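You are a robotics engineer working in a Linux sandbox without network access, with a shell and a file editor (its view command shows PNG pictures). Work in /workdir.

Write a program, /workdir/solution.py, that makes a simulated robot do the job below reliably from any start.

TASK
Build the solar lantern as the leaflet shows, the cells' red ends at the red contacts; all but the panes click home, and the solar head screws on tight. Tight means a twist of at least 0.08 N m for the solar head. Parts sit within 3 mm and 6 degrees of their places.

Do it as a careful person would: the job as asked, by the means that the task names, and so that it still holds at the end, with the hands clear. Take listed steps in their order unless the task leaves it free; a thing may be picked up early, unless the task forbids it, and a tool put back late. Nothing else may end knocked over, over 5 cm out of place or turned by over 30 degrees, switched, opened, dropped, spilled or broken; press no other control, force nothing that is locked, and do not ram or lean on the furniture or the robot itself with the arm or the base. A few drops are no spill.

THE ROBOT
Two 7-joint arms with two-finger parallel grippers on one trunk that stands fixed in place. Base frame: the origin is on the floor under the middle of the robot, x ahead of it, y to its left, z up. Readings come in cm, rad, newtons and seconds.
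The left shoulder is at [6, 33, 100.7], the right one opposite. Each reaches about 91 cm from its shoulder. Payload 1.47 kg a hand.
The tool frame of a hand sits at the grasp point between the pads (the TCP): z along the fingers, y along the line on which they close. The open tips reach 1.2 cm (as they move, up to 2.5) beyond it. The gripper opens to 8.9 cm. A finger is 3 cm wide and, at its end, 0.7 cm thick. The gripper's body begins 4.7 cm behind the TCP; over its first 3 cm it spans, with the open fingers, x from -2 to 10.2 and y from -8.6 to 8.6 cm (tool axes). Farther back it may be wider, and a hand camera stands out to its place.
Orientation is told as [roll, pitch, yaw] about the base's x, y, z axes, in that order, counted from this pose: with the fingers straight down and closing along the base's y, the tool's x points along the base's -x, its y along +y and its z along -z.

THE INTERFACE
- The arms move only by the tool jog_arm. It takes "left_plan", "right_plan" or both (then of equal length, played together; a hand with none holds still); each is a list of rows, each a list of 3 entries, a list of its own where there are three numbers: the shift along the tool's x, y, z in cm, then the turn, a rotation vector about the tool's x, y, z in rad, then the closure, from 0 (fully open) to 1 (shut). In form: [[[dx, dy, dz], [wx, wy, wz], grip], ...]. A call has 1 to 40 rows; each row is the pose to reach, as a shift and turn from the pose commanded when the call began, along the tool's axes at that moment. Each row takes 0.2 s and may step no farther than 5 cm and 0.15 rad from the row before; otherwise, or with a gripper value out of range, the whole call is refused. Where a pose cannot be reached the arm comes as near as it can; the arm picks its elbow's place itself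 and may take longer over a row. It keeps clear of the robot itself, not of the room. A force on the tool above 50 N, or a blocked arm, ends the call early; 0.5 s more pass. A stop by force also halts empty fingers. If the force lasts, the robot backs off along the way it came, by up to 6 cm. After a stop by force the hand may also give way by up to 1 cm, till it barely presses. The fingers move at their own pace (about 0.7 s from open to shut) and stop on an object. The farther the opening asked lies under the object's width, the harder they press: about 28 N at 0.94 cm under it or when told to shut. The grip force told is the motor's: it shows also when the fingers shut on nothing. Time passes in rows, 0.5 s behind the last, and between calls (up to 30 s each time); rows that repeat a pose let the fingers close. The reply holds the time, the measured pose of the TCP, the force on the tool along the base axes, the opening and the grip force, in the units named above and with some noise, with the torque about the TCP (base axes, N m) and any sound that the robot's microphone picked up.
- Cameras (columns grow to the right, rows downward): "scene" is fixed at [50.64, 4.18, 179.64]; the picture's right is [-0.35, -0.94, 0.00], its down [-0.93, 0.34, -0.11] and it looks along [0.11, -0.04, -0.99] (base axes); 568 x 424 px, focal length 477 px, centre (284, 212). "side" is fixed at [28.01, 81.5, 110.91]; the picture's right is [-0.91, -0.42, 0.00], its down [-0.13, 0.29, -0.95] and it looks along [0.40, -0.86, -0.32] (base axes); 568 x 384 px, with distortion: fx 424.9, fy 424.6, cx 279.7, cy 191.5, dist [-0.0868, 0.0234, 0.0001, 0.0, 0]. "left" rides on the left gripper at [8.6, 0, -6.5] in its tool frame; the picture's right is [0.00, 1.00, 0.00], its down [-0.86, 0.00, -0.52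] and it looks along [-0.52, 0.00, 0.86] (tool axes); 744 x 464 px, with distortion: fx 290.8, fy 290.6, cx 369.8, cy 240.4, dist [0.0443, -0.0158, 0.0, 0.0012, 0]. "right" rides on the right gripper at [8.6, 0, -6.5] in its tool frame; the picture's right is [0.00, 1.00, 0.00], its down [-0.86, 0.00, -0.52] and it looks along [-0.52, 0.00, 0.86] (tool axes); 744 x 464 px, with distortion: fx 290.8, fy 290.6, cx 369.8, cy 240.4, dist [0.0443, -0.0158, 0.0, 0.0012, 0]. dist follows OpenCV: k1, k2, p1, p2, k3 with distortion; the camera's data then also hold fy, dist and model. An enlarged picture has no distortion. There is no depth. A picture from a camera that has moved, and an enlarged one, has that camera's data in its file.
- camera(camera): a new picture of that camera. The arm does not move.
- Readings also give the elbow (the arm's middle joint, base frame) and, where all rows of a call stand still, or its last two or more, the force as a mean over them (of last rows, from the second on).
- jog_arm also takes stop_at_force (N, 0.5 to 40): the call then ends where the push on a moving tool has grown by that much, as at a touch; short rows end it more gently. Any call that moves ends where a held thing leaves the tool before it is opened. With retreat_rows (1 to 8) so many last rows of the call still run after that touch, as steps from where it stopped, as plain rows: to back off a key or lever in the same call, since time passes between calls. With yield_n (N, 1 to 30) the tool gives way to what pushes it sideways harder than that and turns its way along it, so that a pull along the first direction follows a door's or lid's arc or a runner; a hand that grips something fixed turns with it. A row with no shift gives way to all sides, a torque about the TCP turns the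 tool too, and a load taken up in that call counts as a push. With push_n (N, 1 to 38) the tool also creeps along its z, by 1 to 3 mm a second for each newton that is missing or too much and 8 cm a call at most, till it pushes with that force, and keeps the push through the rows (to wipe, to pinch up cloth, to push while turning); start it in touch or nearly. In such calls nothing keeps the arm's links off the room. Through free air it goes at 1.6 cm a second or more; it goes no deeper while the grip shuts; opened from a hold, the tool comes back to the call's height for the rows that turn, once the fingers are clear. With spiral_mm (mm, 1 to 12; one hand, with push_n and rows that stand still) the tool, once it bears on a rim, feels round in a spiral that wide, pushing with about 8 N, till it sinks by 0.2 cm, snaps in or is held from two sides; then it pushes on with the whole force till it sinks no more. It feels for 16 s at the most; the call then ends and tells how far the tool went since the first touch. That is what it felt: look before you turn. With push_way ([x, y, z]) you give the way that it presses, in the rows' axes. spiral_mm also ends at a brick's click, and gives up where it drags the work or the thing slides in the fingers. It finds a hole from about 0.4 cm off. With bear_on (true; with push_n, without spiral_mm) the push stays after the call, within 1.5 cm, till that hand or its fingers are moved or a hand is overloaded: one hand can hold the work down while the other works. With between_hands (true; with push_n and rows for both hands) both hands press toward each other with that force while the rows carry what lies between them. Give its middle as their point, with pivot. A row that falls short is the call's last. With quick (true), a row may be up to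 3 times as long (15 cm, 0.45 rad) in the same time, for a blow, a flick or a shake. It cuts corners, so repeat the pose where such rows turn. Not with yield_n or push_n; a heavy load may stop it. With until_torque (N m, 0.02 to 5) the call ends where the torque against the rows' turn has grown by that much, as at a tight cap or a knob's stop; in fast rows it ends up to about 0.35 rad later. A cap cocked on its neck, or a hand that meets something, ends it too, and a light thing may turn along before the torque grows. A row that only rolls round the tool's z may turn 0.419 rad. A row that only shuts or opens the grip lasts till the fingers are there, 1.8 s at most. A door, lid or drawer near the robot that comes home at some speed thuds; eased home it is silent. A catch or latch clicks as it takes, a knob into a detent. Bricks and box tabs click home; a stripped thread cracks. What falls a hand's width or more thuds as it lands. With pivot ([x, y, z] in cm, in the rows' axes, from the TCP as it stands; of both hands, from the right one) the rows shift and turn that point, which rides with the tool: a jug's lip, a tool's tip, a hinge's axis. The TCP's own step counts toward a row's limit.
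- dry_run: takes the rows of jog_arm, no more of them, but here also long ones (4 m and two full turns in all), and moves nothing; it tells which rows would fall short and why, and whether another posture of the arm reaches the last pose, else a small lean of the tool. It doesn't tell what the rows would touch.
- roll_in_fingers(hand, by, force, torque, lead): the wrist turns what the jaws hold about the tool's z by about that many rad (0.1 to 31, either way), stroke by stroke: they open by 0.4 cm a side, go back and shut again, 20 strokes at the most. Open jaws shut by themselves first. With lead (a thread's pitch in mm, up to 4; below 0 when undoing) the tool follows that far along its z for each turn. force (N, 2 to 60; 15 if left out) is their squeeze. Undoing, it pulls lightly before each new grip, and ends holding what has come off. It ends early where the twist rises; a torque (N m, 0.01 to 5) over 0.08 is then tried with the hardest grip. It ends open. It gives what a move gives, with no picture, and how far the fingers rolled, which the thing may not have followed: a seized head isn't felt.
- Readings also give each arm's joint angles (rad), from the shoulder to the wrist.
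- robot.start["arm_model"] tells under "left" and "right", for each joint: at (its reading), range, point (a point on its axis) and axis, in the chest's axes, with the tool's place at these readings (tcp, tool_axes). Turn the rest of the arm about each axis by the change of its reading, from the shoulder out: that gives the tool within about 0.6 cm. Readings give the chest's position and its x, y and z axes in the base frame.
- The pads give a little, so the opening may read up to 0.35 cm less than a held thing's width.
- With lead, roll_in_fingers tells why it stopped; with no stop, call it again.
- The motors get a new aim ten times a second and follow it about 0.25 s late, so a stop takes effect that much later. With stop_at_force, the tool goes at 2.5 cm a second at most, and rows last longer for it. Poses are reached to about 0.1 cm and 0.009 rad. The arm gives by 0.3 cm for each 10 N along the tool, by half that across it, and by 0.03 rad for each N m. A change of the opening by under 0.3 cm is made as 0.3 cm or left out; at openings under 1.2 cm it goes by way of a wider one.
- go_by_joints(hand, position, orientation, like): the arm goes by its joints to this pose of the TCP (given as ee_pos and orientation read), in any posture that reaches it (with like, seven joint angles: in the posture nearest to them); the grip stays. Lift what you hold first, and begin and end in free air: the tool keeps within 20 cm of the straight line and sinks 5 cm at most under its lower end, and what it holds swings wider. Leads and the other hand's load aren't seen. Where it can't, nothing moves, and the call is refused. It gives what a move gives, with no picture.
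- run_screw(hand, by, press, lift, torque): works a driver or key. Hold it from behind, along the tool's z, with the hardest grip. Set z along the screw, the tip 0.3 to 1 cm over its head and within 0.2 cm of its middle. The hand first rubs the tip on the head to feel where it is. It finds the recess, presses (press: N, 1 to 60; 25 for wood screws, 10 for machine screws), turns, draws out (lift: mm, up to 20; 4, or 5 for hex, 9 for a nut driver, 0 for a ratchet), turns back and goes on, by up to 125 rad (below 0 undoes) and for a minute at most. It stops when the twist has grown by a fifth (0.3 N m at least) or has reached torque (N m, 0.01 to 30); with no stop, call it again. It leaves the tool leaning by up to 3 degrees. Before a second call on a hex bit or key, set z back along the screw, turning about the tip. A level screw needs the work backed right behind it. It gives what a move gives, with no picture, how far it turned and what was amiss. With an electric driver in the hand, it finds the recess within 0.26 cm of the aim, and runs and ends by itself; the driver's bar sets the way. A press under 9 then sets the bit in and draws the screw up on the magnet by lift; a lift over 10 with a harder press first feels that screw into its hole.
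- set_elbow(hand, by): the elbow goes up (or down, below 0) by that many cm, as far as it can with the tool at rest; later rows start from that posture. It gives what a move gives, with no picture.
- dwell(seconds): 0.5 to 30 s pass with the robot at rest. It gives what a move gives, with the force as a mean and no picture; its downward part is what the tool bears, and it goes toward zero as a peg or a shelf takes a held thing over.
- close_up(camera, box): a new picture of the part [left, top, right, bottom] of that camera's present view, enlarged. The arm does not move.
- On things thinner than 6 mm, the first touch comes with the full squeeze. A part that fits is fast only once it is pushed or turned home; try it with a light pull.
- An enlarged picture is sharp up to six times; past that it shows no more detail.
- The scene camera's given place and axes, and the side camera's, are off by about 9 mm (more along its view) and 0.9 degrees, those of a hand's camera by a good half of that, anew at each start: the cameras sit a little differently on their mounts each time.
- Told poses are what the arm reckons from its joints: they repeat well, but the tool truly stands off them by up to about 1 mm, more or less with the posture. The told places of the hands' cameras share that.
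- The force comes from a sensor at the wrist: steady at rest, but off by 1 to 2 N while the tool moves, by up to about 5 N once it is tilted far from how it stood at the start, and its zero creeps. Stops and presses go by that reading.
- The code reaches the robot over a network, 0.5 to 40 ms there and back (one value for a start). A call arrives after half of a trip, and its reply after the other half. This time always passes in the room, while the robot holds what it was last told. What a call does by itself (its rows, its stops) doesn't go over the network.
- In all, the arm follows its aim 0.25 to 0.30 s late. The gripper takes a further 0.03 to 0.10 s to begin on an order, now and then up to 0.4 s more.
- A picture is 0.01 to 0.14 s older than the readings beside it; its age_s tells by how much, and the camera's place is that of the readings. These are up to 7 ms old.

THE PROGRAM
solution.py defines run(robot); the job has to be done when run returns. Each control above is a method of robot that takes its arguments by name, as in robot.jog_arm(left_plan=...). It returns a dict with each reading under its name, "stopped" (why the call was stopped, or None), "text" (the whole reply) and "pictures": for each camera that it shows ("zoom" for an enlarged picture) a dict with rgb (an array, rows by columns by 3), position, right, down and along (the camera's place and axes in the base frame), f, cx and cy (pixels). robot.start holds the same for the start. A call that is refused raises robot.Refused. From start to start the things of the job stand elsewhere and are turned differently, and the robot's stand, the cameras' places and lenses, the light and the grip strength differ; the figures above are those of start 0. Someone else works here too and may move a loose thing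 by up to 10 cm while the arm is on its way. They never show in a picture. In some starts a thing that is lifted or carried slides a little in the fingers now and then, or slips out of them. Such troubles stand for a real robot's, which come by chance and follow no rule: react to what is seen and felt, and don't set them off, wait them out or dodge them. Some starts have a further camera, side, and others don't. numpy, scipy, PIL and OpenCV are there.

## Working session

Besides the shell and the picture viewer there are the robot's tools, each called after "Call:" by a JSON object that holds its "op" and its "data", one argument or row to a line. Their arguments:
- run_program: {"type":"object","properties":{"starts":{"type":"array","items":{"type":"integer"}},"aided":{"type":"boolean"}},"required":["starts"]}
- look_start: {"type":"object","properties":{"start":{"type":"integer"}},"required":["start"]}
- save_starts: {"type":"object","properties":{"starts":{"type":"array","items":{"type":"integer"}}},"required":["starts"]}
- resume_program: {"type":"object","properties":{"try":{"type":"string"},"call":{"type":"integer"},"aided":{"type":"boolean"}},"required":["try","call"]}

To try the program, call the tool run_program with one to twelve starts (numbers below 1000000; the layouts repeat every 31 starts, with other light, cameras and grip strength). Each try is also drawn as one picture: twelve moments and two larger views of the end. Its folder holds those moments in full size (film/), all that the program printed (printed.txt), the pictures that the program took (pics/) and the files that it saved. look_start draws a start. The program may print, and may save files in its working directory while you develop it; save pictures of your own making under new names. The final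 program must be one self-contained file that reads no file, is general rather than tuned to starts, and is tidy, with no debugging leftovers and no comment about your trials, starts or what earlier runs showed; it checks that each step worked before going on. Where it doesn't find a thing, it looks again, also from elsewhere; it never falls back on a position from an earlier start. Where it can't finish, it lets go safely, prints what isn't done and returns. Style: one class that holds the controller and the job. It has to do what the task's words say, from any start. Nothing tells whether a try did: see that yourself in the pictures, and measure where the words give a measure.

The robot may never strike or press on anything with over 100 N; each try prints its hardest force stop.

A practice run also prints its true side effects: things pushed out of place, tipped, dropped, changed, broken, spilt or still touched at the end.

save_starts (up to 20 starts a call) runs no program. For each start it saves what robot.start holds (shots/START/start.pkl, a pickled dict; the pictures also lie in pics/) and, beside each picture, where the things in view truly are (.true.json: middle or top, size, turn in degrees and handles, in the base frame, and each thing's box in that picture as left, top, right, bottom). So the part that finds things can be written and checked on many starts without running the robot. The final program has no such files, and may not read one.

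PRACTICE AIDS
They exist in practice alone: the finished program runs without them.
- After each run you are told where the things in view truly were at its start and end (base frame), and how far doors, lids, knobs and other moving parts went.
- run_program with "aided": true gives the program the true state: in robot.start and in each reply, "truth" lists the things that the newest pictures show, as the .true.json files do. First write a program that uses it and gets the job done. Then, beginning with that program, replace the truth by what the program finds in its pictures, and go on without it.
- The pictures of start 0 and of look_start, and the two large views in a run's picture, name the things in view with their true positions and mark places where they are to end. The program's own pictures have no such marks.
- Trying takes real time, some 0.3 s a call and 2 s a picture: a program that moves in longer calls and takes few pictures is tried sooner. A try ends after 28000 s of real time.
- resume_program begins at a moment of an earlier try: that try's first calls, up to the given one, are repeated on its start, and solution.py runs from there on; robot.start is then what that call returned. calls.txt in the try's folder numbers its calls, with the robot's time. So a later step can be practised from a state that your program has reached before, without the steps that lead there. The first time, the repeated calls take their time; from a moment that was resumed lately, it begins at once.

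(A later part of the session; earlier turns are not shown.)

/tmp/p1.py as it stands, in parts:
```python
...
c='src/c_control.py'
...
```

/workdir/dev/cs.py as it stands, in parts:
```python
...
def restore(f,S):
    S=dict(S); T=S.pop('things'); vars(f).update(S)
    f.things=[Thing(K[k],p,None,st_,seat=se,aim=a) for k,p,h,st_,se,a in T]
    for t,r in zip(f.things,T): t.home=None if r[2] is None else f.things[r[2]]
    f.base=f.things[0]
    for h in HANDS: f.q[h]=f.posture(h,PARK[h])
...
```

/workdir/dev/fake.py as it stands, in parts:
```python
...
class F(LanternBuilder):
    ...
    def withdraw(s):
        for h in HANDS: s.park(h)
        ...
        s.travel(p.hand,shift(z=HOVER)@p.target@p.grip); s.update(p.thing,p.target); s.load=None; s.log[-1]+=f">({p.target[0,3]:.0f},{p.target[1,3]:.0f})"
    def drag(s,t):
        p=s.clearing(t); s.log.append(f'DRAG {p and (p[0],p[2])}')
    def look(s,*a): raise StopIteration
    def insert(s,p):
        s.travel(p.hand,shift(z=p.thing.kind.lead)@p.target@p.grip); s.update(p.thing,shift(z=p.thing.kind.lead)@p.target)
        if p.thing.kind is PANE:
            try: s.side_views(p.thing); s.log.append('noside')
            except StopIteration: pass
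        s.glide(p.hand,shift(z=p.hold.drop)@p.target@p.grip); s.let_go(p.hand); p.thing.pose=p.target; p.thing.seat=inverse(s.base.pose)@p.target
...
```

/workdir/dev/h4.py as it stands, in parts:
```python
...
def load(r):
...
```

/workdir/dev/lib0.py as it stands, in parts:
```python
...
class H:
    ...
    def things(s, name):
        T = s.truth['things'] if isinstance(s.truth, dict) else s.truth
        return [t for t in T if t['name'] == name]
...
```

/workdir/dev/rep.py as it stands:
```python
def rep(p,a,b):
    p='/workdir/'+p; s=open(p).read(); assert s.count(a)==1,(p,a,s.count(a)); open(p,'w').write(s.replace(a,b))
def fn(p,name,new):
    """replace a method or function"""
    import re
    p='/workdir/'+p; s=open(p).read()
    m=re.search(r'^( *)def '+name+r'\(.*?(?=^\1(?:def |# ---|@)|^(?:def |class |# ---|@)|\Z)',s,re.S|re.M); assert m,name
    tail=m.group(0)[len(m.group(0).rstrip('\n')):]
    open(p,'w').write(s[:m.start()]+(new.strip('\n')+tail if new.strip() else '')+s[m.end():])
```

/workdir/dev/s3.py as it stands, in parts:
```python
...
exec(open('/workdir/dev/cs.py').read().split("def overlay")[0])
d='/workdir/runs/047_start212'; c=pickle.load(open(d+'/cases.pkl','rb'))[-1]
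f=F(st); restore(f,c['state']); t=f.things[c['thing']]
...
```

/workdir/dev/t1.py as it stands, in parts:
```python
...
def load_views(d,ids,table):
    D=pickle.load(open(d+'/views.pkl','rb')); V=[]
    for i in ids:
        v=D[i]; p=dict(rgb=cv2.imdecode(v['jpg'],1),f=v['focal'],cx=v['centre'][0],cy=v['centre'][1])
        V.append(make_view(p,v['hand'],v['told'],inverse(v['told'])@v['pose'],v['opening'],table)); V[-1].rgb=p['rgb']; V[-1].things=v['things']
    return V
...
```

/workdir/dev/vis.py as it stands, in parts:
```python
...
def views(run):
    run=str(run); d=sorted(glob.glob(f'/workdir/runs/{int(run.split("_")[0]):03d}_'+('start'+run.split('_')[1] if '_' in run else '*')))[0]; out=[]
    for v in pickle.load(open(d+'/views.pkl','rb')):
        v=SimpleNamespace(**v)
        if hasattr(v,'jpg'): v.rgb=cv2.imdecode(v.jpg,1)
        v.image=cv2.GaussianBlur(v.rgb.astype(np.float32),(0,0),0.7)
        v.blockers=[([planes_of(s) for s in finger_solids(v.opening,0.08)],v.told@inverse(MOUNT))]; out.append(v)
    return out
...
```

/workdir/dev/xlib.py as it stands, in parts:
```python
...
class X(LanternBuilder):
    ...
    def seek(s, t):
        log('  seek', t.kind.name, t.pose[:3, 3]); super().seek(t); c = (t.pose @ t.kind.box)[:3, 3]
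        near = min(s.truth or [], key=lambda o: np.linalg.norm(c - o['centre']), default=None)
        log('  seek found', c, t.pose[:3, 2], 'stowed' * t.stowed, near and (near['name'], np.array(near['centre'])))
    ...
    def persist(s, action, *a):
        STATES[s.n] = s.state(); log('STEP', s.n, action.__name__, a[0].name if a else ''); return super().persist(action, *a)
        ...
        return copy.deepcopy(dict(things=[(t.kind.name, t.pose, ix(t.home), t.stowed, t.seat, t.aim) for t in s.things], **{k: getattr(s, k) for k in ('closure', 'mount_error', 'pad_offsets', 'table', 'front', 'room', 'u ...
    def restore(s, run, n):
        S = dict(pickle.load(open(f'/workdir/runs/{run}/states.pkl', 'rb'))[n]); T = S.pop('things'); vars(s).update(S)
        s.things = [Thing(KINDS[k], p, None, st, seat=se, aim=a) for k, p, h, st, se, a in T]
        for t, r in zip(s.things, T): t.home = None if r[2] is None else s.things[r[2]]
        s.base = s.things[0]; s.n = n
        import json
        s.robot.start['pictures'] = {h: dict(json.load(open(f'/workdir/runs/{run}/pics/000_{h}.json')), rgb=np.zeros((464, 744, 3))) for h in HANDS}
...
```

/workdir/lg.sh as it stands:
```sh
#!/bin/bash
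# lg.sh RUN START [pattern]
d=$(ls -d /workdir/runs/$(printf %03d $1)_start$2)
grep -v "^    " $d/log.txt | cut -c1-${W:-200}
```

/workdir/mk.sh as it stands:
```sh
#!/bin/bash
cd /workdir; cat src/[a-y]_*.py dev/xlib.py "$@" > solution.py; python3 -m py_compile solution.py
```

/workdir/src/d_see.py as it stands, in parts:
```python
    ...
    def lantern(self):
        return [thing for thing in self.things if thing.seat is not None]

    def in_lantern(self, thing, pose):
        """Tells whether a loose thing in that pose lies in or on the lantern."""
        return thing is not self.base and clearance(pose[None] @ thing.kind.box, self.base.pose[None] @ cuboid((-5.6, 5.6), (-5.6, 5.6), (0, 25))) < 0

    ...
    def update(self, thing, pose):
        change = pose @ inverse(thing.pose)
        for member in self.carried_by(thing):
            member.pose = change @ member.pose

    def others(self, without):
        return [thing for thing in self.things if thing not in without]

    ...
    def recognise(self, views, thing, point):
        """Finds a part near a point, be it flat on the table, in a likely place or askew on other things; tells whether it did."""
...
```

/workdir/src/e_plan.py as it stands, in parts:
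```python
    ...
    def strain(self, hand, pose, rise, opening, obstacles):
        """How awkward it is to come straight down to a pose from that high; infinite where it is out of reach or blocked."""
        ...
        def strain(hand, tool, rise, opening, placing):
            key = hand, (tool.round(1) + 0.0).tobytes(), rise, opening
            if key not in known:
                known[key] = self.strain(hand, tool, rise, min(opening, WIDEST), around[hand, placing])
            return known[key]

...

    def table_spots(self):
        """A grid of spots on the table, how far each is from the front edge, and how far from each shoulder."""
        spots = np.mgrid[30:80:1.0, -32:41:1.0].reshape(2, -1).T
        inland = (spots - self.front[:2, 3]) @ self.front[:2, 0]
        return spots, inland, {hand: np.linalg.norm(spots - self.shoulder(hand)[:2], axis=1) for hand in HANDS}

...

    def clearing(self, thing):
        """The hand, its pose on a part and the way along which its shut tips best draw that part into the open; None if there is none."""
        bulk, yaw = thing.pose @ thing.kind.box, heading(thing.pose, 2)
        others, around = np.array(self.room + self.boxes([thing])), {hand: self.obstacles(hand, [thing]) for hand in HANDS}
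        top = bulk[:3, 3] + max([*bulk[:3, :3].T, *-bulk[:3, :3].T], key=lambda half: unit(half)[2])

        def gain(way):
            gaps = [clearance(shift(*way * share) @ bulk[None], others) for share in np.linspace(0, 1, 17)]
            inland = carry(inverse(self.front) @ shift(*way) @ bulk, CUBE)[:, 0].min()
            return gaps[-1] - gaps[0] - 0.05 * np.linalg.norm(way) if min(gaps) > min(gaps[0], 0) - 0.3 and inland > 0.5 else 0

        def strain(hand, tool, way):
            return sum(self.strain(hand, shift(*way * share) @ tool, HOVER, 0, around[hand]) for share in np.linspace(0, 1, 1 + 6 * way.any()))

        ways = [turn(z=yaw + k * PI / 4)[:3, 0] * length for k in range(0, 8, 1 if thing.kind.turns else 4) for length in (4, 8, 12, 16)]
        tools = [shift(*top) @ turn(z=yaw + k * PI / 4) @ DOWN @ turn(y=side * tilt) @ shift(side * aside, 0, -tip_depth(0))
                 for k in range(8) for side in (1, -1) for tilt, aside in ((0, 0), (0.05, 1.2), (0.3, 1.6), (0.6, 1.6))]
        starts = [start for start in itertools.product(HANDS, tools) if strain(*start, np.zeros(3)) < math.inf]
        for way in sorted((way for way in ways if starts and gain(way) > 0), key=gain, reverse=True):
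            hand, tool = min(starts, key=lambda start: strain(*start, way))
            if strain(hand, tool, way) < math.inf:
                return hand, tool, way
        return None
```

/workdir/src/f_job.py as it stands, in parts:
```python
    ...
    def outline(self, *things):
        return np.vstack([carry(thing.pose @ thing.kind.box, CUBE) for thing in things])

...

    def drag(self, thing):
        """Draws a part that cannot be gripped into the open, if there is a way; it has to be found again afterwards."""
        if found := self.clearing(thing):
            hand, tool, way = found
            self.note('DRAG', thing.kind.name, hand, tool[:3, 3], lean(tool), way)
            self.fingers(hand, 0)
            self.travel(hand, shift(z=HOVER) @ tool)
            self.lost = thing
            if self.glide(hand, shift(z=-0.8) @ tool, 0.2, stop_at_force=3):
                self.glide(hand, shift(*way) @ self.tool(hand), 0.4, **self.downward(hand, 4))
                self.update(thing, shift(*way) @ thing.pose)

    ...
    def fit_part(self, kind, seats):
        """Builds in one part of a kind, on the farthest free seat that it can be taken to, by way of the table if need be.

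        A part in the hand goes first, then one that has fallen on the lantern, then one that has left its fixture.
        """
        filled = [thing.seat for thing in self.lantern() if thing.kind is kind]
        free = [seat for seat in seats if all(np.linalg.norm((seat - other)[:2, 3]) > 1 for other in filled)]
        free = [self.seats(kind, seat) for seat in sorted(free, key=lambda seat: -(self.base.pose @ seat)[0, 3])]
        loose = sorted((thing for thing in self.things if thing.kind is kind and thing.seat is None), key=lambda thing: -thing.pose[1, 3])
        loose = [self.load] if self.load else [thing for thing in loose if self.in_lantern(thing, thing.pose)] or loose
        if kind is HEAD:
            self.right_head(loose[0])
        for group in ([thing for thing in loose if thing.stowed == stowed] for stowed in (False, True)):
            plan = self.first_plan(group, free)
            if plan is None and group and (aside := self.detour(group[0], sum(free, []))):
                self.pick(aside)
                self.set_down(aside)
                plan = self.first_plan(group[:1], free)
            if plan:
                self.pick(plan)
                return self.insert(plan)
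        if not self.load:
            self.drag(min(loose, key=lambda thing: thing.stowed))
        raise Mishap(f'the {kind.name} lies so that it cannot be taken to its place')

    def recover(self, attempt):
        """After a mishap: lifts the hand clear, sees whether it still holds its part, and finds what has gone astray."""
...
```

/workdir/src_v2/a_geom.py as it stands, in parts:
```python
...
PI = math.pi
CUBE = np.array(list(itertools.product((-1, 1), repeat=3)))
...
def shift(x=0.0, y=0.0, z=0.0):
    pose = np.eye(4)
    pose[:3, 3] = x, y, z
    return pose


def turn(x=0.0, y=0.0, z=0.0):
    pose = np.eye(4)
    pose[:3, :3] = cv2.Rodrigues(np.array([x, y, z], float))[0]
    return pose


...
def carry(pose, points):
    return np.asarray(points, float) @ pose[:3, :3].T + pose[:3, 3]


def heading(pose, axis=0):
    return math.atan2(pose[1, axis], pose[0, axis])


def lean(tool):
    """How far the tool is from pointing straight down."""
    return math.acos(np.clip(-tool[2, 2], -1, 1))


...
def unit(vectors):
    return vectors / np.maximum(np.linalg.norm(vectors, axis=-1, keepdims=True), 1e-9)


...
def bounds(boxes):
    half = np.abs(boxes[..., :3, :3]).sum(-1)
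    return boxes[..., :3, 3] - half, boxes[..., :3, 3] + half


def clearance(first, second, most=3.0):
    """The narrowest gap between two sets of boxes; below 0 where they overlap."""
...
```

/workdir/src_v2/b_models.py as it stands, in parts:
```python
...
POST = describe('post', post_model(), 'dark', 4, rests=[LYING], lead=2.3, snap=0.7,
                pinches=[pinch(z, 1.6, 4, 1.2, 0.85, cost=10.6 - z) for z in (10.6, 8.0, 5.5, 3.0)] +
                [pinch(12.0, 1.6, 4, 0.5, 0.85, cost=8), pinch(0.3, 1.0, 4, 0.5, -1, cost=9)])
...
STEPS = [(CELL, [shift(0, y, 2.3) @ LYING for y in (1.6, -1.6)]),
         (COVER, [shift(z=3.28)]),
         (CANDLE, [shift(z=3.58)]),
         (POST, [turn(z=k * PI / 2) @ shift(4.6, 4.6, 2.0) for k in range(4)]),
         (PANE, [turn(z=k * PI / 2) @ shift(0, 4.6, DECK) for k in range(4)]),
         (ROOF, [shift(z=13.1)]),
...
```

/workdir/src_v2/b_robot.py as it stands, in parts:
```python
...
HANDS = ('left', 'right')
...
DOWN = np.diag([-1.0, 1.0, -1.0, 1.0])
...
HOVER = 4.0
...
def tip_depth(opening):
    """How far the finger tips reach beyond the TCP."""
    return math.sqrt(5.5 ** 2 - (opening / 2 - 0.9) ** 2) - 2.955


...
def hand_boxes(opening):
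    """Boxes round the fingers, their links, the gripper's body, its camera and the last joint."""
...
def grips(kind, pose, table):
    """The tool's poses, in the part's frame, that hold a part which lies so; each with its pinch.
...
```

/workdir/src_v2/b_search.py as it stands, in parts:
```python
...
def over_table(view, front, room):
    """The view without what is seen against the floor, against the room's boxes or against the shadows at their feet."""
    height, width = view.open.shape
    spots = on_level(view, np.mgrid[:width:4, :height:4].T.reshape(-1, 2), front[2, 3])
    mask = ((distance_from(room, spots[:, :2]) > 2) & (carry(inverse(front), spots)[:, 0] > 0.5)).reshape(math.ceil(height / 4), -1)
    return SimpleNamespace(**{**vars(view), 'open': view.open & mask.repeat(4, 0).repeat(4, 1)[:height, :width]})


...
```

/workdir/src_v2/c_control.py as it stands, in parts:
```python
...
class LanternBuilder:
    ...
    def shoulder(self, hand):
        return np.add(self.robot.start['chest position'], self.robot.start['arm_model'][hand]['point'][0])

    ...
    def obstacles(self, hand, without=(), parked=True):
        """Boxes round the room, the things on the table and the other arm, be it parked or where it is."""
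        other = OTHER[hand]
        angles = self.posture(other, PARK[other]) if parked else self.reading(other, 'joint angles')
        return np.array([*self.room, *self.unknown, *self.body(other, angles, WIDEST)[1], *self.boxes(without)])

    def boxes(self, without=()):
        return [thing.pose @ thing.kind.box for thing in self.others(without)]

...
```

```bash
cd /workdir && cat > dev/s8.py <<'E'
import sys; A=sys.argv[1:]; sys.argv=['x']
exec(open('/workdir/dev/cs.py').read().split("def overlay")[0])
for a in A:
    r,k=a.split(':'); d=glob.glob(f'/workdir/runs/{int(r.split("_")[0]):03d}_start{r.split("_")[1]}')[0]; c=pickle.load(open(d+'/cases.pkl','rb'))[int(k)]
    f=F(st); restore(f,c['state']); t=f.things[c['thing']]
    V=[over_table(v,f.front,f.room) for v in load_views(d,c['ids'],f.table)]
    f.recognise(V,t,c['point']); print(t.pose, f.in_lantern(t,t.pose)); R_=[]
    for g,h in grips(t.kind,t.pose,f.table):
        T=t.pose@g; w=min(h.width+.7,8.88); B=T@hand_boxes(w)
        cl=[(o.kind.name,round(c_,2)) for o in f.others([t]) if (c_:=clearance(B,o.pose[None]@o.kind.box))<0.3]
        R_.append((min([c_ for _,c_ in cl]+[1]),h.point,round(lean(T),2),T[:3,2],T[:3,0],'low',round(bounds(B)[0][:,2].min(),2),cl,[round(f.strain(hand,T,4,w,f.obstacles(hand,[t])),1) for hand in HANDS]))
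    print(len(R_))
    for r in sorted(R_,key=lambda r:-r[0])[:14]: print(*r[1:])
E
python3 dev/s8.py 48_18:0 48_6:1
```

```text
[[ -0.01  -0.95   0.32  58.13]
 [  0.41   0.29   0.87 -20.22]
 [ -0.91   0.14   0.38  74.65]
 [  0.     0.     0.     1.  ]] True
156
(0, 0.0, 3.0) 0.61 [ 0.06  0.57 -0.82] [0.32 0.76 0.56] low 74.23 [('pane rack', -0.07), ('pane', -0.25)] [inf, inf]
(0, 0.0, 8.0) 0.17 [-0.1   0.14 -0.99] [0.31 0.95 0.1 ] low 76.11 [('base', -0.32), ('post', -0.38)] [inf, inf]
(0, 0.0, 8.0) 0.24 [-0.07  0.23 -0.97] [0.32 0.93 0.2 ] low 75.97 [('base', -0.4), ('pane', -0.2), ('post', -0.49)] [inf, inf]
(0, 0.0, 3.0) 0.47 [ 0.01  0.45 -0.89] [0.32 0.84 0.43] low 74.23 [('pane rack', -0.05), ('pane', -0.23), ('pane', -0.57)] [inf, inf]
(0, 0.0, 8.0) 0.24 [-0.07  0.23 -0.97] [-0.32 -0.93 -0.2 ] low 75.97 [('base', -0.4), ('pane', -0.65), ('post', -0.02)] [inf, inf]
(0, 0.0, 10.6) 0.24 [-0.07  0.23 -0.97] [-0.32 -0.93 -0.2 ] low 76.96 [('base', -0.35), ('post', -0.71), ('battery cover', 0.02)] [inf, inf]
(0, 0.0, 10.6) 0.24 [-0.07  0.23 -0.97] [0.32 0.93 0.2 ] low 76.96 [('base', -0.35), ('post', -0.71), ('battery cover', 0.02)] [inf, inf]
(0, 0.0, 8.0) 0.17 [-0.1   0.14 -0.99] [-0.31 -0.95 -0.1 ] low 76.11 [('base', -0.32), ('pane', 0.08), ('post', -0.71)] [inf, inf]
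(0, 0.0, 10.6) 0.17 [-0.1   0.14 -0.99] [-0.31 -0.95 -0.1 ] low 77.1 [('base', -0.36), ('post', -0.72), ('battery cover', 0.1)] [inf, inf]
(0, 0.0, 10.6) 0.33 [-0.04  0.32 -0.95] [-0.32 -0.9  -0.29] low 76.84 [('base', -0.35), ('post', -0.77), ('battery cover', -0.05)] [inf, inf]
(0, 0.0, 10.6) 0.33 [-0.04  0.32 -0.95] [0.32 0.9  0.29] low 76.84 [('base', -0.35), ('post', -0.77), ('battery cover', -0.05)] [inf, inf]
(0, 0.0, 5.5) 0.79 [ 0.11  0.7  -0.7 ] [0.3  0.65 0.7 ] low 74.53 [('pane rack', -0.26), ('pane', -0.08), ('pane', -0.8), ('post', -0.61)] [inf, inf]
(0, 0.0, 8.0) 0.14 [-0.13  0.04 -0.99] [ 0.3   0.96 -0.  ] low 76.26 [('base', -0.22), ('post', -0.82)] [inf, inf]
(0, 0.0, 10.6) 0.47 [ 0.01  0.45 -0.89] [-0.32 -0.84 -0.43] low 76.68 [('base', -0.41), ('pane', -0.23), ('post', -0.83), ('battery cover', -0.11)] [inf, inf]
[[  0.98  -0.07   0.18  63.68]
 [  0.19   0.3   -0.93 -13.04]
 [  0.01   0.95   0.31  73.91]
 [  0.     0.     0.     1.  ]] False
12
(0, 0.0, 9.2) 0.32 [ 0.07 -0.3  -0.95] [ 0.18 -0.93  0.31] low 76.27 [('pane rack', -0.1)] [inf, inf]
(0, 0.0, 9.2) 0.01 [ 0.01  0.   -1.  ] [-0.19  0.98  0.  ] low 76.77 [('pane rack', 0.26), ('post', -0.17)] [inf, inf]
(0, 0.0, 9.2) 0.01 [ 0.01  0.   -1.  ] [ 0.19 -0.98 -0.  ] low 76.77 [('pane rack', 0.26), ('pane', -0.35)] [inf, inf]
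(0, 0.0, 1.0) 0.01 [ 0.01  0.   -1.  ] [-0.19  0.98  0.  ] low 74.22 [('post', -1.32)] [inf, inf]
(0, 0.0, 5.1) 0.32 [ 0.07 -0.3  -0.95] [-0.18  0.93 -0.31] low 75.0 [('post', -1.47), ('battery cover', -0.01)] [inf, inf]
(0, 0.0, 5.1) 0.01 [ 0.01  0.   -1.  ] [ 0.19 -0.98 -0.  ] low 75.5 [('pane', -1.48)] [inf, inf]
(0, 0.0, 5.1) 0.01 [ 0.01  0.   -1.  ] [-0.19  0.98  0.  ] low 75.5 [('post', -1.62)] [inf, inf]
(0, 0.0, 9.2) 0.32 [ 0.07 -0.3  -0.95] [-0.18  0.93 -0.31] low 76.27 [('pane rack', -0.1), ('post', -1.78)] [inf, inf]
(0, 0.0, 5.1) 0.32 [ 0.07 -0.3  -0.95] [ 0.18 -0.93  0.31] low 75.0 [('post', -2.62)] [inf, inf]
(0, 0.0, 1.0) 0.01 [ 0.01  0.   -1.  ] [ 0.19 -0.98 -0.  ] low 74.22 [('post', -2.67)] [inf, inf]
(0, 0.0, 1.0) 0.32 [ 0.07 -0.3  -0.95] [ 0.18 -0.93  0.31] low 73.72 [('base', -0.15), ('post', -3.57), ('post', 0.23), ('candle', -1.06)] [inf, inf]
(0, 0.0, 1.0) 0.32 [ 0.07 -0.3  -0.95] [-0.18  0.93 -0.31] low 73.72 [('base', -0.15), ('post', -1.4), ('post', -4.05), ('post', 0.23), ('battery cover', -1.14), ('candle', 0.29)] [inf, inf]
```

```bash
cd /workdir && python3 - <<'E'
import sys; sys.path.insert(0,'dev')
from rep import *
rep('src/b_models.py','for z in (10.6, 8.0, 5.5, 3.0)]','for z in np.linspace(10.6, 3.0, 7)]')
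E
python3 dev/s8.py 48_18:0 | head -12 & P=1 python3 dev/cs.py 48_18:0 38_171:0,1,2; wait
```

```text
[[ -0.01  -0.95   0.32  58.13]
 [  0.41   0.29   0.87 -20.22]
 [ -0.91   0.14   0.38  74.65]
 [  0.     0.     0.     1.  ]] True
234
(0, 0.0, np.float64(3.0)) 0.61 [ 0.06  0.57 -0.82] [0.32 0.76 0.56] low 74.23 [('pane rack', -0.07), ('pane', -0.25)] [inf, inf]
(0, 0.0, np.float64(8.066666666666666)) 0.17 [-0.1   0.14 -0.99] [0.31 0.95 0.1 ] low 76.13 [('base', -0.37), ('post', -0.37)] [inf, inf]
(0, 0.0, np.float64(8.066666666666666)) 0.24 [-0.07  0.23 -0.97] [0.32 0.93 0.2 ] low 75.99 [('base', -0.46), ('pane', -0.14), ('post', -0.43)] [inf, inf]
(0, 0.0, np.float64(9.333333333333332)) 0.33 [-0.04  0.32 -0.95] [-0.32 -0.9  -0.29] low 76.35 [('base', -0.47), ('pane', -0.22)] [inf, inf]
(0, 0.0, np.float64(9.333333333333332)) 0.33 [-0.04  0.32 -0.95] [0.32 0.9  0.29] low 76.35 [('base', -0.47), ('pane', 0.23), ('post', -0.06)] [inf, inf]
(0, 0.0, np.float64(9.333333333333332)) 0.17 [-0.1   0.14 -0.99] [-0.31 -0.95 -0.1 ] low 76.61 [('base', -0.54), ('post', -0.32)] [inf, inf]
(0, 0.0, np.float64(9.333333333333332)) 0.17 [-0.1   0.14 -0.99] [0.31 0.95 0.1 ] low 76.61 [('base', -0.54), ('post', -0.05)] [inf, inf]
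48_18 0 post True [ 60.09 -14.98  76.96] [0.32 0.87 0.38] askew [([63.7, -9.6, 82.1], 0), ([60.2, -14.5, 76.7], 68)] 13s
     NOPLAN ['DRAG None'] t cannot be taken to its place 8s
38_171 0 post False [54.45 -9.78 80.01] [-0.  0.  1.]  [] 6s
38_171 1 post False [54.45 -9.78 80.01] [-0.  0.  1.]  [] 6s
38_171 2 post False [54.45 -9.78 80.01] [-0.  0.  1.]  [] 5s
```

```bash
cd /workdir && python3 - <<'E'
import sys; sys.path.insert(0,'dev')
from rep import *
rep('src/b_models.py','for z in np.linspace(10.6, 3.0, 7)]','for z in (10.6, 8.0, 5.5, 3.0)]')
import pickle
R=[]
for run,k in (('048_start0',0),('048_start9',1),('048_start26',0),('048_start18',0),('047_start212',0),('048_start12',2)):
    c=pickle.load(open(f'runs/{run}/cases.pkl','rb'))[k]; n=int(pickle.load(open(f'runs/{run}/views.pkl','rb'))[c['ids'][-1]]['tag'][1:])
    t=float([l for l in open(f'runs/{run}/calls.txt') if l.split()[0]==str(n)][0].split()[1]); R.append((run,k,n,t))
print(R)
open('dev/s9.py','w').write(f'''RES={R!r}
def job(s):
    run,k,n,_=min(RES,key=lambda r:abs(r[3]-s.robot.start['clock']))
    c=pickle.load(open(f'/workdir/runs/{{run}}/cases.pkl','rb'))[k]
    s.restore(run,n,c['state']); t=s.things[c['thing']]
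    s.seek(t); kind=t.kind; seats=[ss for kd,ss in STEPS if kd is kind][0]
    if FORCE: s.drag(t); s.recover(1)
    for _ in range(len(seats) - sum(o.kind is kind for o in s.lantern())): s.persist(s.fit_part,kind,seats)
    s.withdraw(); print('done')
FORCE=True
''')
rep('dev/xlib.py','''    def restore(s, run, n):
        S = dict(pickle.load(open(f'/workdir/runs/{run}/states.pkl', 'rb'))[n]);''','''    def restore(s, run, n, S=None):
        S = dict(S or pickle.load(open(f'/workdir/runs/{run}/states.pkl', 'rb'))[n]);''')
E
./mk.sh dev/s9.py
```

```text
[('048_start0', 0, 174, 309.9), ('048_start9', 1, 268, 467.5), ('048_start26', 0, 268, 453.9), ('048_start18', 0, 224, 403.5), ('047_start212', 0, 293, 542.3), ('048_start12', 2, 282, 537.6)]
```

Call:
{"op": "resume_program", "data": {
  "try": "048_start0",
  "call": 174,
  "aided": true
}}

```text
start 0: the program ran to its end; ended at 546 s after 86 calls; force stops 0; side effects: none; picture: runs/049_start0/film.png
truly, at the start (base frame, cm): lantern base middle [79.0, -4.8, 75.8], turned 166.0 degrees; lantern pane middle [69.2, -22.8, 79.6], turned -2.0 degrees; lantern pane middle [69.0, -27.2, 79.6], turned -2.0 degrees; lantern pane middle [68.9, -31.6, 79.6], turned -2.0 degrees; lantern pane middle [68.7, -36.0, 79.6], turned -2.0 degrees; rechargeable cell middle [68.7, 20.9, 75.2], turned -86.0 degrees; rechargeable cell middle [72.9, 21.2, 75.2], turned -86.0 degrees; battery cover middle [64.4, 8.8, 74.9], turned -57.0 degrees; electric candle middle [80.0, -19.0, 75.7], turned 23.0 degrees; corner post middle [55.4, -11.8, 80.6], turned -88.0 degrees; corner post middle [55.6, -16.6, 80.6], turned -88.0 degrees; corner post middle [55.7, -21.4, 80.6], turned -88.0 degrees; corner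 post middle [55.9, -26.2, 80.6], turned -88.0 degrees; lantern roof middle [75.7, 34.8, 77.0], turned -89.0 degrees; solar head middle [58.3, 39.4, 75.1], turned 155.0 degrees; post holder middle [55.7, -19.0, 75.1], turned -88.0 degrees
truly, at the end (base frame, cm): lantern base middle [58.2, -1.1, 75.8], turned -89.0 degrees; lantern pane middle [69.2, -22.8, 79.6], turned -2.0 degrees; lantern pane middle [69.0, -27.2, 79.6], turned -2.0 degrees; lantern pane middle [68.9, -31.6, 79.6], turned -2.0 degrees; lantern pane middle [68.7, -36.0, 79.6], turned -2.0 degrees; rechargeable cell middle [56.6, -1.1, 76.3], turned -90.0 degrees; rechargeable cell middle [59.8, -1.1, 76.3], turned -89.0 degrees; battery cover middle [58.2, -1.1, 78.2], turned -89.0 degrees; electric candle middle [58.2, -1.1, 81.1], turned 169.0 degrees; corner post middle [55.4, -11.8, 80.6], turned -88.0 degrees; corner post middle [55.6, -16.6, 80.6], turned -88.0 degrees; corner post middle [55.7, -21.4, 80.6], turned -88.0 degrees; corner post middle [55.9, -26.2, 80.6], turned -88.0 degrees; lantern roof middle [75.7, 34.8, 77.0], turned -89.0 degrees; solar head middle [58.3, 39.4, 75.1], turned 155.0 degrees; post holder middle [55.7, -19.0, 75.1], turned -88.0 degrees
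done
```

Call:
{"op": "resume_program", "data": {
  "try": "048_start9",
  "call": 268,
  "aided": true
}}

```text
start 9: the program ran to its end; ended at 651 s after 76 calls; force stops 0; side effects: none; picture: runs/050_start9/film.png
truly, at the start (base frame, cm): lantern base middle [67.9, 7.9, 75.8], turned -25.0 degrees; lantern pane middle [62.5, -19.6, 79.6], turned -1.0 degrees; lantern pane middle [62.4, -24.0, 79.6], turned -1.0 degrees; lantern pane middle [62.3, -28.4, 79.6], turned -1.0 degrees; lantern pane middle [62.3, -32.7, 79.6], turned -1.0 degrees; rechargeable cell middle [49.7, 12.0, 75.2], turned -86.0 degrees; rechargeable cell middle [53.9, 12.3, 75.2], turned -86.0 degrees; battery cover middle [50.9, -5.2, 74.9], turned -77.0 degrees; electric candle middle [61.6, -9.3, 75.7], turned 69.0 degrees; corner post middle [51.3, -22.1, 80.6], turned -92.0 degrees; corner post middle [51.2, -26.9, 80.6], turned -92.0 degrees; corner post middle [51.0, -31.7, 80.6], turned -92.0 degrees; corner post middle [50.9, -36.5, 80.6], turned -92.0 degrees; lantern roof middle [69.0, 35.3, 77.0], turned -13.0 degrees; solar head middle [51.5, 22.8, 75.1], turned 119.0 degrees; post holder middle [51.1, -29.3, 75.1], turned -92.0 degrees
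truly, at the end (base frame, cm): lantern base middle [53.9, 0.1, 75.8], turned 1.0 degrees; lantern pane middle [62.4, -19.7, 79.6], turned -1.0 degrees; lantern pane middle [62.4, -24.1, 79.6], turned -1.0 degrees; lantern pane middle [62.3, -28.4, 79.6], turned -1.0 degrees; lantern pane middle [62.3, -32.8, 79.6], turned -1.0 degrees; rechargeable cell middle [53.9, 1.7, 76.3], turned 1.0 degrees; rechargeable cell middle [54.0, -1.5, 76.3], turned 1.0 degrees; battery cover middle [53.9, 0.1, 78.2], turned -89.0 degrees; electric candle middle [53.9, 0.1, 81.1], turned 80.0 degrees; corner post middle [58.6, -4.4, 82.1], turned -179.0 degrees; corner post middle [58.4, 4.8, 82.1], turned -89.0 degrees; corner post middle [49.4, -4.6, 82.1], turned -89.0 degrees; corner post middle [49.2, 4.6, 82.1], turned -179.0 degrees; lantern roof middle [69.0, 35.3, 77.0], turned -13.0 degrees; solar head middle [51.5, 22.8, 75.1], turned 119.0 degrees; post holder middle [51.1, -29.3, 75.1], turned -92.0 degrees
done
```

Call:
{"op": "resume_program", "data": {
  "try": "047_start212",
  "call": 293,
  "aided": true
}}

```text
start 212: the program ran to its end; ended at 910 s after 147 calls; force stops 0; side effects: none; picture: runs/051_start212/film.png
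truly, at the start (base frame, cm): lantern base middle [64.1, -4.0, 75.8], turned -96.0 degrees; lantern pane middle [60.0, -26.3, 79.6], turned 2.0 degrees; lantern pane middle [60.2, -30.7, 79.6], turned 2.0 degrees; lantern pane middle [60.3, -35.1, 79.6], turned 2.0 degrees; lantern pane middle [60.5, -39.5, 79.6], turned 2.0 degrees; rechargeable cell middle [47.1, 10.1, 75.2], turned -72.0 degrees; rechargeable cell middle [51.1, 11.4, 75.2], turned -72.0 degrees; battery cover middle [48.6, -9.6, 74.9], turned 107.0 degrees; electric candle middle [68.3, -19.9, 75.7], turned 0.0 degrees; corner post middle [48.1, -29.0, 80.6], turned -95.0 degrees; corner post middle [47.6, -33.8, 80.6], turned -95.0 degrees; corner post middle [47.2, -38.6, 80.6], turned -95.0 degrees; corner post middle [46.7, -43.4, 80.6], turned -95.0 degrees; lantern roof middle [69.1, 14.4, 77.0], turned -87.0 degrees; solar head middle [52.2, 25.4, 75.1], turned 44.0 degrees; cell rest middle [49.1, 10.7, 74.4], turned -72.0 degrees
truly, at the end (base frame, cm): lantern base middle [57.9, -4.1, 75.8], turned -180.0 degrees; lantern pane middle [53.3, -4.2, 82.7], turned 91.0 degrees; lantern pane middle [62.5, -4.2, 82.7], turned 90.0 degrees; lantern pane middle [57.9, -8.8, 82.7], turned 0.0 degrees; lantern pane middle [57.8, 0.5, 82.7], turned 0.0 degrees; rechargeable cell middle [57.9, -2.5, 76.3], turned -180.0 degrees; rechargeable cell middle [57.9, -5.7, 76.3], turned -180.0 degrees; battery cover middle [57.9, -4.1, 78.2], turned 91.0 degrees; electric candle middle [57.9, -4.1, 81.1], turned -101.0 degrees; corner post middle [62.5, -8.7, 82.1], turned -90.0 degrees; corner post middle [62.4, 0.5, 82.1], turned -90.0 degrees; corner post middle [53.3, -8.8, 82.1], turned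 -90.0 degrees; corner post middle [53.2, 0.4, 82.1], turned -89.0 degrees; lantern roof middle [69.1, 14.4, 77.0], turned -87.0 degrees; solar head middle [52.2, 25.4, 75.1], turned 44.0 degrees; post holder middle [47.4, -36.2, 75.1], turned -95.0 degrees
done
```

```bash
cd /workdir && for r in "49 0" "50 9" "51 212"; do set -- $r; echo "== $r"; ./lg.sh $1 $2 | head -14; grep -A14 DRAG runs/0$1_start$2/log.txt | grep "^    [0-9]" | head -9 | cut -c1-260; done
```

```text
== 49 0
  seek candle [61.17  9.5  75.76]
  seek found [55.36  7.52 75.66] [ 0.99  0.14 -0.  ]  ('electric candle', array([55.4,  7.5, 75.7]))
  DRAG candle left [54.5   8.17 79.89] 0.05 [15.84  2.26  0.  ]
  seek candle [67.69  9.28 75.66]
  seek found [56.87  7.42 75.65] [ 0.99  0.16 -0.  ]  ('electric candle', array([57. ,  7.4, 75.7]))
STEP 194 fit_part candle
  DRAG candle left [56.    8.05 79.88] 0.05 [15.8   2.53  0.  ]
  MISHAP 404.6 the candle lies so that it cannot be taken to its place
  seek candle [69.16  9.38 75.65]
  seek found [60.03  7.84 75.66] [ 0.99  0.14 -0.  ]  ('electric candle', array([60.1,  7.8, 75.7]))
  DRAG candle left [59.17  8.49 79.89] 0.05 [11.88  1.72  0.  ]
  MISHAP 459.5 the candle lies so that it cannot be taken to its place
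  seek candle [68.39  9.05 75.66]
  seek found [63.97  8.29 75.66] [ 0.99  0.13 -0.  ]  ('electric candle', array([64. ,  8.3, 75.7]))
    181 333s jog_ l [ 66.07  11.3  100.69] F [-0.7 -0.2  0.1] w 0.0 g 22.7 j3 0.02  
    182 334s go_b l [54.51  8.18 84.02] F [-0.4 -0.3 -0.2] w 0.0 g 22.9 j3 0.01  
    183 335s jog_ l [54.52  8.16 83.89] F [-0.5 -0.4  0.2] w 0.0 g 22.4 j3 0.01 {'stop_at_force': 8} 
    184 340s jog_ l [54.55  8.18 79.81] F [-0.5 -0.3  0.3] w 0.0 g 22.8 j3 0.01 {'stop_at_force': 3} ['stopped in row 24 (left hand): touch']
    185 349s jog_ l [70.34 10.44 76.47] F [-2.8 -0.7  3.9] w 0.0 g 22.7 j3 0.0 {'push_n': 4} 
    186 350s jog_ l [70.37 10.38 79.37] F [-0.5 -0.2 -0.3] w 0.0 g 22.5 j3 0.0  
    187 351s jog_ l [70.34 10.38 84.06] F [-0.1 -0.2  0.3] w 0.0 g 23.0 j3 0.0  
    188 355s go_b l [ 66.12   8.47 100.75] F [-0.4 -0.4  0.2] w 0.0 g 22.4 j3 0.04  
    189 356s jog_ l [ 66.17   8.44 100.7 ] F [-0.6 -0.2  0. ] w 8.89 g 0.0 j3 0.04  
== 50 9
  seek post [ 55.74 -14.53  73.94]
  seek found [ 60.27 -21.45  77.16] [ 1.   -0.05  0.01]  ('corner post', array([ 60.2, -21.7,  77.2]))
  DRAG post right [ 60.26 -21.54  80.43] 0.0 [15.98 -0.73  0.  ]
  seek post [ 70.21 -21.9   77.11]
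  seek found [ 69.27 -22.08  76.65] [ 0.93 -0.03 -0.36]  ('corner post', array([ 69.2, -22.2,  76.8]))
STEP 302 fit_part post
PICK post right call 302 [ 63.62 -21.9   78.81] -> [ 70.   -14.05  74.72] cost 36.21
PICK post left call 319 [ 70.05 -13.99  74.77] -> [49.31  4.75 75.95] cost 8.81
  align post [ 0.02  0.23  0.03  0.01  0.   -0.  ]
  align post [-0.08  0.    0.07 -0.    0.01 -0.  ]
  align post [-0.04 -0.01 -0.03 -0.    0.01 -0.  ]
  touch post [ 0.05 -0.03  0.17]
  press 20 [49.26  7.06 87.31] heard: snap
    289 528s jog_ r [ 59.21 -28.98 100.64] F [ 0.5 -0.1  0.1] w 0.0 g 22.8 j3 -0.02  
    290 531s go_b r [ 60.3  -21.5   88.87] F [ 0.5 -0.2  0.1] w 0.0 g 23.2 j3 0.06  
    291 533s jog_ r [ 60.25 -21.53  84.46] F [ 0.6 -0.2  0.5] w 0.0 g 22.7 j3 0.01 {'stop_at_force': 8} 
    292 538s jog_ r [ 60.3  -21.5   80.38] F [ 0.1 -0.3  0.5] w 0.0 g 23.3 j3 0.02 {'stop_at_force': 3} ['stopped in row 24 (right hand): touch']
    293 547s jog_ r [ 76.27 -22.31  77.86] F [0.6 0.1 0.1] w 0.0 g 22.3 j3 0.02 {'push_n': 4} 
    294 548s jog_ r [ 76.2  -22.28  80.77] F [ 0.2 -0.4  0. ] w 0.0 g 22.4 j3 0.02  
    295 549s jog_ r [ 76.28 -22.26  83.96] F [ 0.4 -0.3 -0.1] w 0.0 g 23.3 j3 0.03  
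    296 555s go_b r [ 72.47 -25.73 100.62] F [ 0.1 -0.3  0.4] w 0.0 g 22.8 j3 -0.08  
    297 556s jog_ r [ 72.47 -25.73 100.64] F [ 0.3 -0.4  0.6] w 8.89 g 0.0 j3 -0.08  
== 51 212
  seek pane [ 63.14 -13.11  73.95]
  seek found [ 58.89 -15.22  75.77] [ 0.37 -0.88 -0.29]  ('lantern pane', array([ 58.9, -15.2,  76. ]))
  DRAG pane right [ 58.89 -15.28  78.4 ] 0.0 [-7.37 -3.1   0.  ]
  seek pane [ 49.62 -13.83  77.23]
  seek found [ 56.35 -18.05  74.04] [-0.26  0.97 -0.  ]  ('lantern pane', array([ 56.3, -18.1,  74.1]))
STEP 313 fit_part pane
PICK pane right call 313 [ 60.35 -30.42  74.41] -> [62.61 -4.16 77.55] cost 1.08
  align pane [ 0.04 -0.08 -0.88  0.01 -0.02 -0.  ]
  align pane [-0.02 -0.04 -0.03 -0.   -0.   -0.  ]
  touch pane [-0.02 -0.03  0.04]
  placed pane [-0.    0.    0.04 -0.   -0.   -0.  ]
STEP 334 fit_part pane
PICK pane right call 334 [ 60.51 -34.86  74.34] -> [57.95 -8.61 77.58] cost 0.97
  align pane [-0.14  0.06  0.16 -0.   -0.    0.  ]
    300 563s jog_ r [ 68.11 -11.39 100.68] F [-0.4  0.2  0.2] w 0.0 g 22.4 j3 -0.04  
    301 565s go_b r [ 57.76 -15.69  83.96] F [-0.4  0.1  0.2] w 0.0 g 22.7 j3 0.01  
    302 567s jog_ r [ 58.94 -15.3   82.36] F [-0.2  0.5  0.5] w 0.0 g 22.7 j3 0.02 {'stop_at_force': 8} 
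    303 572s jog_ r [ 58.93 -15.23  78.82] F [-0.2 -0.1  1.4] w 0.0 g 22.8 j3 0.01 {'stop_at_force': 3} ['stopped in row 21 (right hand): touch']
    304 576s jog_ r [ 51.59 -18.29  76.75] F [0.6 0.7 3.3] w 0.0 g 22.1 j3 0.02 {'push_n': 4} 
    305 578s jog_ r [ 51.49 -18.33  79.52] F [-0.4  0.2  0.1] w 0.0 g 22.4 j3 0.02  
    306 579s jog_ r [ 51.49 -18.32  83.95] F [-0.3  0.4  0.1] w 0.0 g 22.1 j3 0.02  
    307 582s go_b r [ 51.24 -23.55 100.74] F [-0.2  0.1  0.1] w 0.0 g 23.5 j3 -0.1  
    308 584s jog_ r [ 51.25 -23.55 100.73] F [-0.2  0.  -0.1] w 8.88 g 0.1 j3 -0.1  
```

```bash
cd /workdir && python3 - <<'E'
import sys; sys.path.insert(0,'dev')
from rep import *
s=open('src/e_plan.py').read(); i=s.index('    def clearing')
s=s[:i]+'''    def ways_out(self, thing):
        """The shifts along the table that bring a part into the open without running it into anything, the best first."""
        sunk = shift(z=self.table - self.outline(thing)[:, 2].min()) @ thing.pose @ thing.kind.box
        others, found = self.room + self.boxes([thing]), []
        for k, length in itertools.product(range(0, 8, 1 if thing.kind.turns else 4), (4, 8, 12, 16)):
            way = turn(z=heading(thing.pose, 2) + k * PI / 4)[:3, 0] * length
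            gaps = np.array([[clearance(shift(*way * share) @ sunk[None], other[None]) for other in others] for share in np.linspace(0, 1, 17)])
            if (gaps > np.minimum(gaps[0], 0) - 0.3).all() and self.inland(carry(sunk, CUBE) + way).min() > 0.5:
                found.append((gaps[-1].min() - gaps[0].min() - 0.05 * length, way))
        return [way for gain, way in sorted(found, key=lambda each: -each[0]) if gain > 0]

    def wipe_plan(self, thing):
        """The hand, the pose in which its shut tips land behind a part or else on it, and the way out; None if there is none."""
        bulk, around = thing.pose @ thing.kind.box, {hand: self.obstacles(hand, [thing]) for hand in HANDS}
        top = bulk[:3, 3] + max([*bulk[:3, :3].T, *-bulk[:3, :3].T], key=lambda half: unit(half)[2])
        tips = [turn(z=heading(thing.pose, 2) + k * PI / 4) @ DOWN @ turn(y=side * tilt) @ shift(side * aside, 0, -tip_depth(0))
                for k in range(8) for side in (1, -1) for tilt, aside in ((0, 0), (0.05, 1.2), (0.3, 1.6), (0.6, 1.6))]
        for way in self.ways_out(thing):
            behind = np.r_[(bulk[:3, 3] - unit(way) * (np.abs(unit(way) @ bulk[:3, :3]).sum() + 1.8))[:2], self.table]
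            for spot in (behind, top) if self.inland(behind) > 1 else (top,):
                options = [(0, hand, shift(*spot) @ tool) for hand in HANDS for tool in tips]
                for share in np.linspace(0, 1, 7):
                    options = [(total, hand, tool) for cost, hand, tool in options
                               if (total := cost + self.strain(hand, shift(*way * share) @ tool, HOVER, 0, around[hand])) < math.inf]
                if options:
                    return *min(options, key=lambda option: option[0])[1:], way
        return None
'''
open('src/e_plan.py','w').write(s)
rep('src/e_plan.py','''    def table_spots(self):
        """A grid of spots on the table, how far each is from the front edge, and how far from each shoulder."""
        spots = np.mgrid[30:80:1.0, -32:41:1.0].reshape(2, -1).T
        inland = (spots - self.front[:2, 3]) @ self.front[:2, 0]
        return spots, inland, {''','''    def inland(self, points):
        """How far the points are from the table's front edge."""
        return (points[..., :2] - self.front[:2, 3]) @ self.front[:2, 0]

    def table_spots(self):
        """A grid of spots on the table, how far each is from the front edge, and how far from each shoulder."""
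        spots = np.mgrid[30:80:1.0, -32:41:1.0].reshape(2, -1).T
        return spots, self.inland(spots), {''')
rep('src/f_job.py','''    def drag(self, thing):
        """Draws a part that cannot be gripped into the open, if there is a way; it has to be found again afterwards."""
        if found := self.clearing(thing):''','''    def wipe_out(self, thing):
        """Wipes a part that cannot be gripped into the open, if there is a way; it has to be found again afterwards."""
        if found := self.wipe_plan(thing):''')
rep('src/f_job.py','self.drag(min(','self.wipe_out(min(')
rep('src/f_job.py','self.update(thing, shift(*way) @ thing.pose)','self.update(thing, shift(*way / 2) @ thing.pose)')
E
sed -i 's/def drag(/def wipe_out(/; s/s.clearing/s.wipe_plan/' dev/fake.py; sed -i 's/f.clearing/f.wipe_plan/' dev/s6.py; sed -i 's/s.drag(/s.wipe_out(/' dev/s9.py
python3 dev/s6.py 48_0:0 48_18:0 48_18:1 48_26:0 & python3 dev/s6.py 48_9:1 47_212:0 48_12:2 48_6:1; wait
```

```text
48_0:0 True [55.34  7.51 75.66] [ 0.99  0.14 -0.  ] ('left', array([54.48,  8.16, 79.89]), 0.05, array([15.84,  2.26,  0.  ])) 3s
48_9:1 True [ 60.29 -21.45  77.17] [ 1.   -0.05  0.01] ('right', array([ 60.28, -21.55,  80.43]), 0.0, array([15.98, -0.73,  0.  ])) 1s
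48_18:0 True [ 60.09 -14.98  76.96] [0.32 0.87 0.38] None 0s
47_212:0 True [ 58.91 -15.19  75.8 ] [ 0.37 -0.88 -0.28] ('right', array([ 58.91, -15.24,  78.44]), 0.0, array([-7.37, -3.11,  0.  ])) 2s
48_18:1 True [ 60.25 -14.08  76.05] [-0.33 -0.93 -0.19] None 0s
48_12:2 True [ 51.57 -26.44  76.64] [-0.18  0.98  0.05] ('right', array([ 52.63, -26.25,  79.33]), 0.05, array([13.21, -9.03,  0.  ])) 1s
48_26:0 True [ 56.52 -38.32  77.13] [ 1.    0.02 -0.01] ('right', array([ 56.51, -37.29,  80.46]), 0.05, array([16. ,  0.3,  0. ])) 0s
48_6:1 True [ 64.59 -17.81  75.49] [ 0.18 -0.93  0.31] None 0s
```

```bash
cd /workdir && sed -i 's/if self.inland(behind) > 1 else/if self.inland(behind) > 0.3 else/' src/e_plan.py && sed -i 's/FORCE=True/FORCE=False/' dev/s9.py && ./mk.sh dev/s9.py
```

```text
(no output)
```

Call:
{"op": "resume_program", "data": {
  "try": "048_start0",
  "call": 174,
  "aided": true
}}

```text
start 0: the program ran to its end; ended at 449 s after 59 calls; force stops 0; side effects: none; picture: runs/052_start0/film.png
truly, at the start (base frame, cm): lantern base middle [79.0, -4.8, 75.8], turned 166.0 degrees; lantern pane middle [69.2, -22.8, 79.6], turned -2.0 degrees; lantern pane middle [69.0, -27.2, 79.6], turned -2.0 degrees; lantern pane middle [68.9, -31.6, 79.6], turned -2.0 degrees; lantern pane middle [68.7, -36.0, 79.6], turned -2.0 degrees; rechargeable cell middle [68.7, 20.9, 75.2], turned -86.0 degrees; rechargeable cell middle [72.9, 21.2, 75.2], turned -86.0 degrees; battery cover middle [64.4, 8.8, 74.9], turned -57.0 degrees; electric candle middle [80.0, -19.0, 75.7], turned 23.0 degrees; corner post middle [55.4, -11.8, 80.6], turned -88.0 degrees; corner post middle [55.6, -16.6, 80.6], turned -88.0 degrees; corner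 post middle [55.7, -21.4, 80.6], turned -88.0 degrees; corner post middle [55.9, -26.2, 80.6], turned -88.0 degrees; lantern roof middle [75.7, 34.8, 77.0], turned -89.0 degrees; solar head middle [58.3, 39.4, 75.1], turned 155.0 degrees; post holder middle [55.7, -19.0, 75.1], turned -88.0 degrees
truly, at the end (base frame, cm): lantern base middle [58.2, -1.1, 75.8], turned -89.0 degrees; lantern pane middle [69.2, -22.8, 79.6], turned -2.0 degrees; lantern pane middle [69.0, -27.2, 79.6], turned -2.0 degrees; lantern pane middle [68.9, -31.6, 79.6], turned -2.0 degrees; lantern pane middle [68.7, -36.0, 79.6], turned -2.0 degrees; battery cover middle [58.2, -1.1, 78.2], turned -89.0 degrees; electric candle middle [58.2, -1.1, 81.1], turned 155.0 degrees; corner post middle [55.4, -11.8, 80.6], turned -88.0 degrees; corner post middle [55.6, -16.6, 80.6], turned -88.0 degrees; corner post middle [55.7, -21.4, 80.6], turned -88.0 degrees; corner post middle [55.9, -26.2, 80.6], turned -88.0 degrees; lantern roof middle [75.7, 34.8, 77.0], turned -89.0 degrees; solar head middle [58.3, 39.4, 75.1], turned 155.0 degrees; post holder middle [55.7, -19.0, 75.1], turned -88.0 degrees
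done
```

Call:
{"op": "resume_program", "data": {
  "try": "048_start26",
  "call": 268,
  "aided": true
}}

```text
start 26: the program ran to its end; ended at 600 s after 67 calls; force stops 0; side effects: none; picture: runs/053_start26/film.png
truly, at the start (base frame, cm): lantern base middle [64.1, -4.1, 75.8], turned -96.0 degrees; lantern pane middle [60.0, -26.3, 79.6], turned 2.0 degrees; lantern pane middle [60.2, -30.7, 79.6], turned 2.0 degrees; lantern pane middle [60.3, -35.1, 79.6], turned 2.0 degrees; lantern pane middle [60.5, -39.5, 79.6], turned 2.0 degrees; rechargeable cell middle [47.1, 10.1, 75.2], turned -72.0 degrees; rechargeable cell middle [51.1, 11.4, 75.2], turned -72.0 degrees; battery cover middle [48.6, -9.6, 74.9], turned 107.0 degrees; electric candle middle [68.3, -19.9, 75.7], turned 0.0 degrees; corner post middle [48.1, -29.0, 80.6], turned -96.0 degrees; corner post middle [47.6, -33.8, 80.6], turned -96.0 degrees; corner post middle [47.2, -38.6, 80.6], turned -96.0 degrees; corner post middle [46.7, -43.4, 80.6], turned -96.0 degrees; lantern roof middle [69.1, 14.4, 77.0], turned -87.0 degrees; solar head middle [52.2, 25.4, 75.1], turned 44.0 degrees; cell rest middle [49.1, 10.7, 74.4], turned -72.0 degrees
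truly, at the end (base frame, cm): lantern base middle [57.8, -3.9, 75.8], turned 180.0 degrees; lantern pane middle [60.0, -26.3, 79.6], turned 2.0 degrees; lantern pane middle [60.2, -30.7, 79.6], turned 2.0 degrees; lantern pane middle [60.4, -34.7, 79.6], turned 2.0 degrees; lantern pane middle [60.5, -39.6, 79.6], turned 2.0 degrees; rechargeable cell middle [57.8, -5.5, 76.3], turned 179.0 degrees; rechargeable cell middle [57.8, -2.3, 76.3], turned 180.0 degrees; battery cover middle [57.8, -3.9, 78.2], turned 89.0 degrees; electric candle middle [57.8, -3.9, 81.1], turned 117.0 degrees; corner post middle [62.5, 0.6, 82.1], turned -91.0 degrees; corner post middle [62.4, -8.6, 82.1], turned -90.0 degrees; corner post middle [53.3, 0.7, 82.1], turned -91.0 degrees; corner post middle [56.5, -38.3, 77.2], turned 92.0 degrees; lantern roof middle [69.1, 14.4, 77.0], turned -87.0 degrees; solar head middle [52.2, 25.4, 75.1], turned 44.0 degrees; pane holder middle [60.2, -32.7, 75.2], turned -88.0 degrees
EXC Mishap('the post lies so that it cannot be taken to its place')
```

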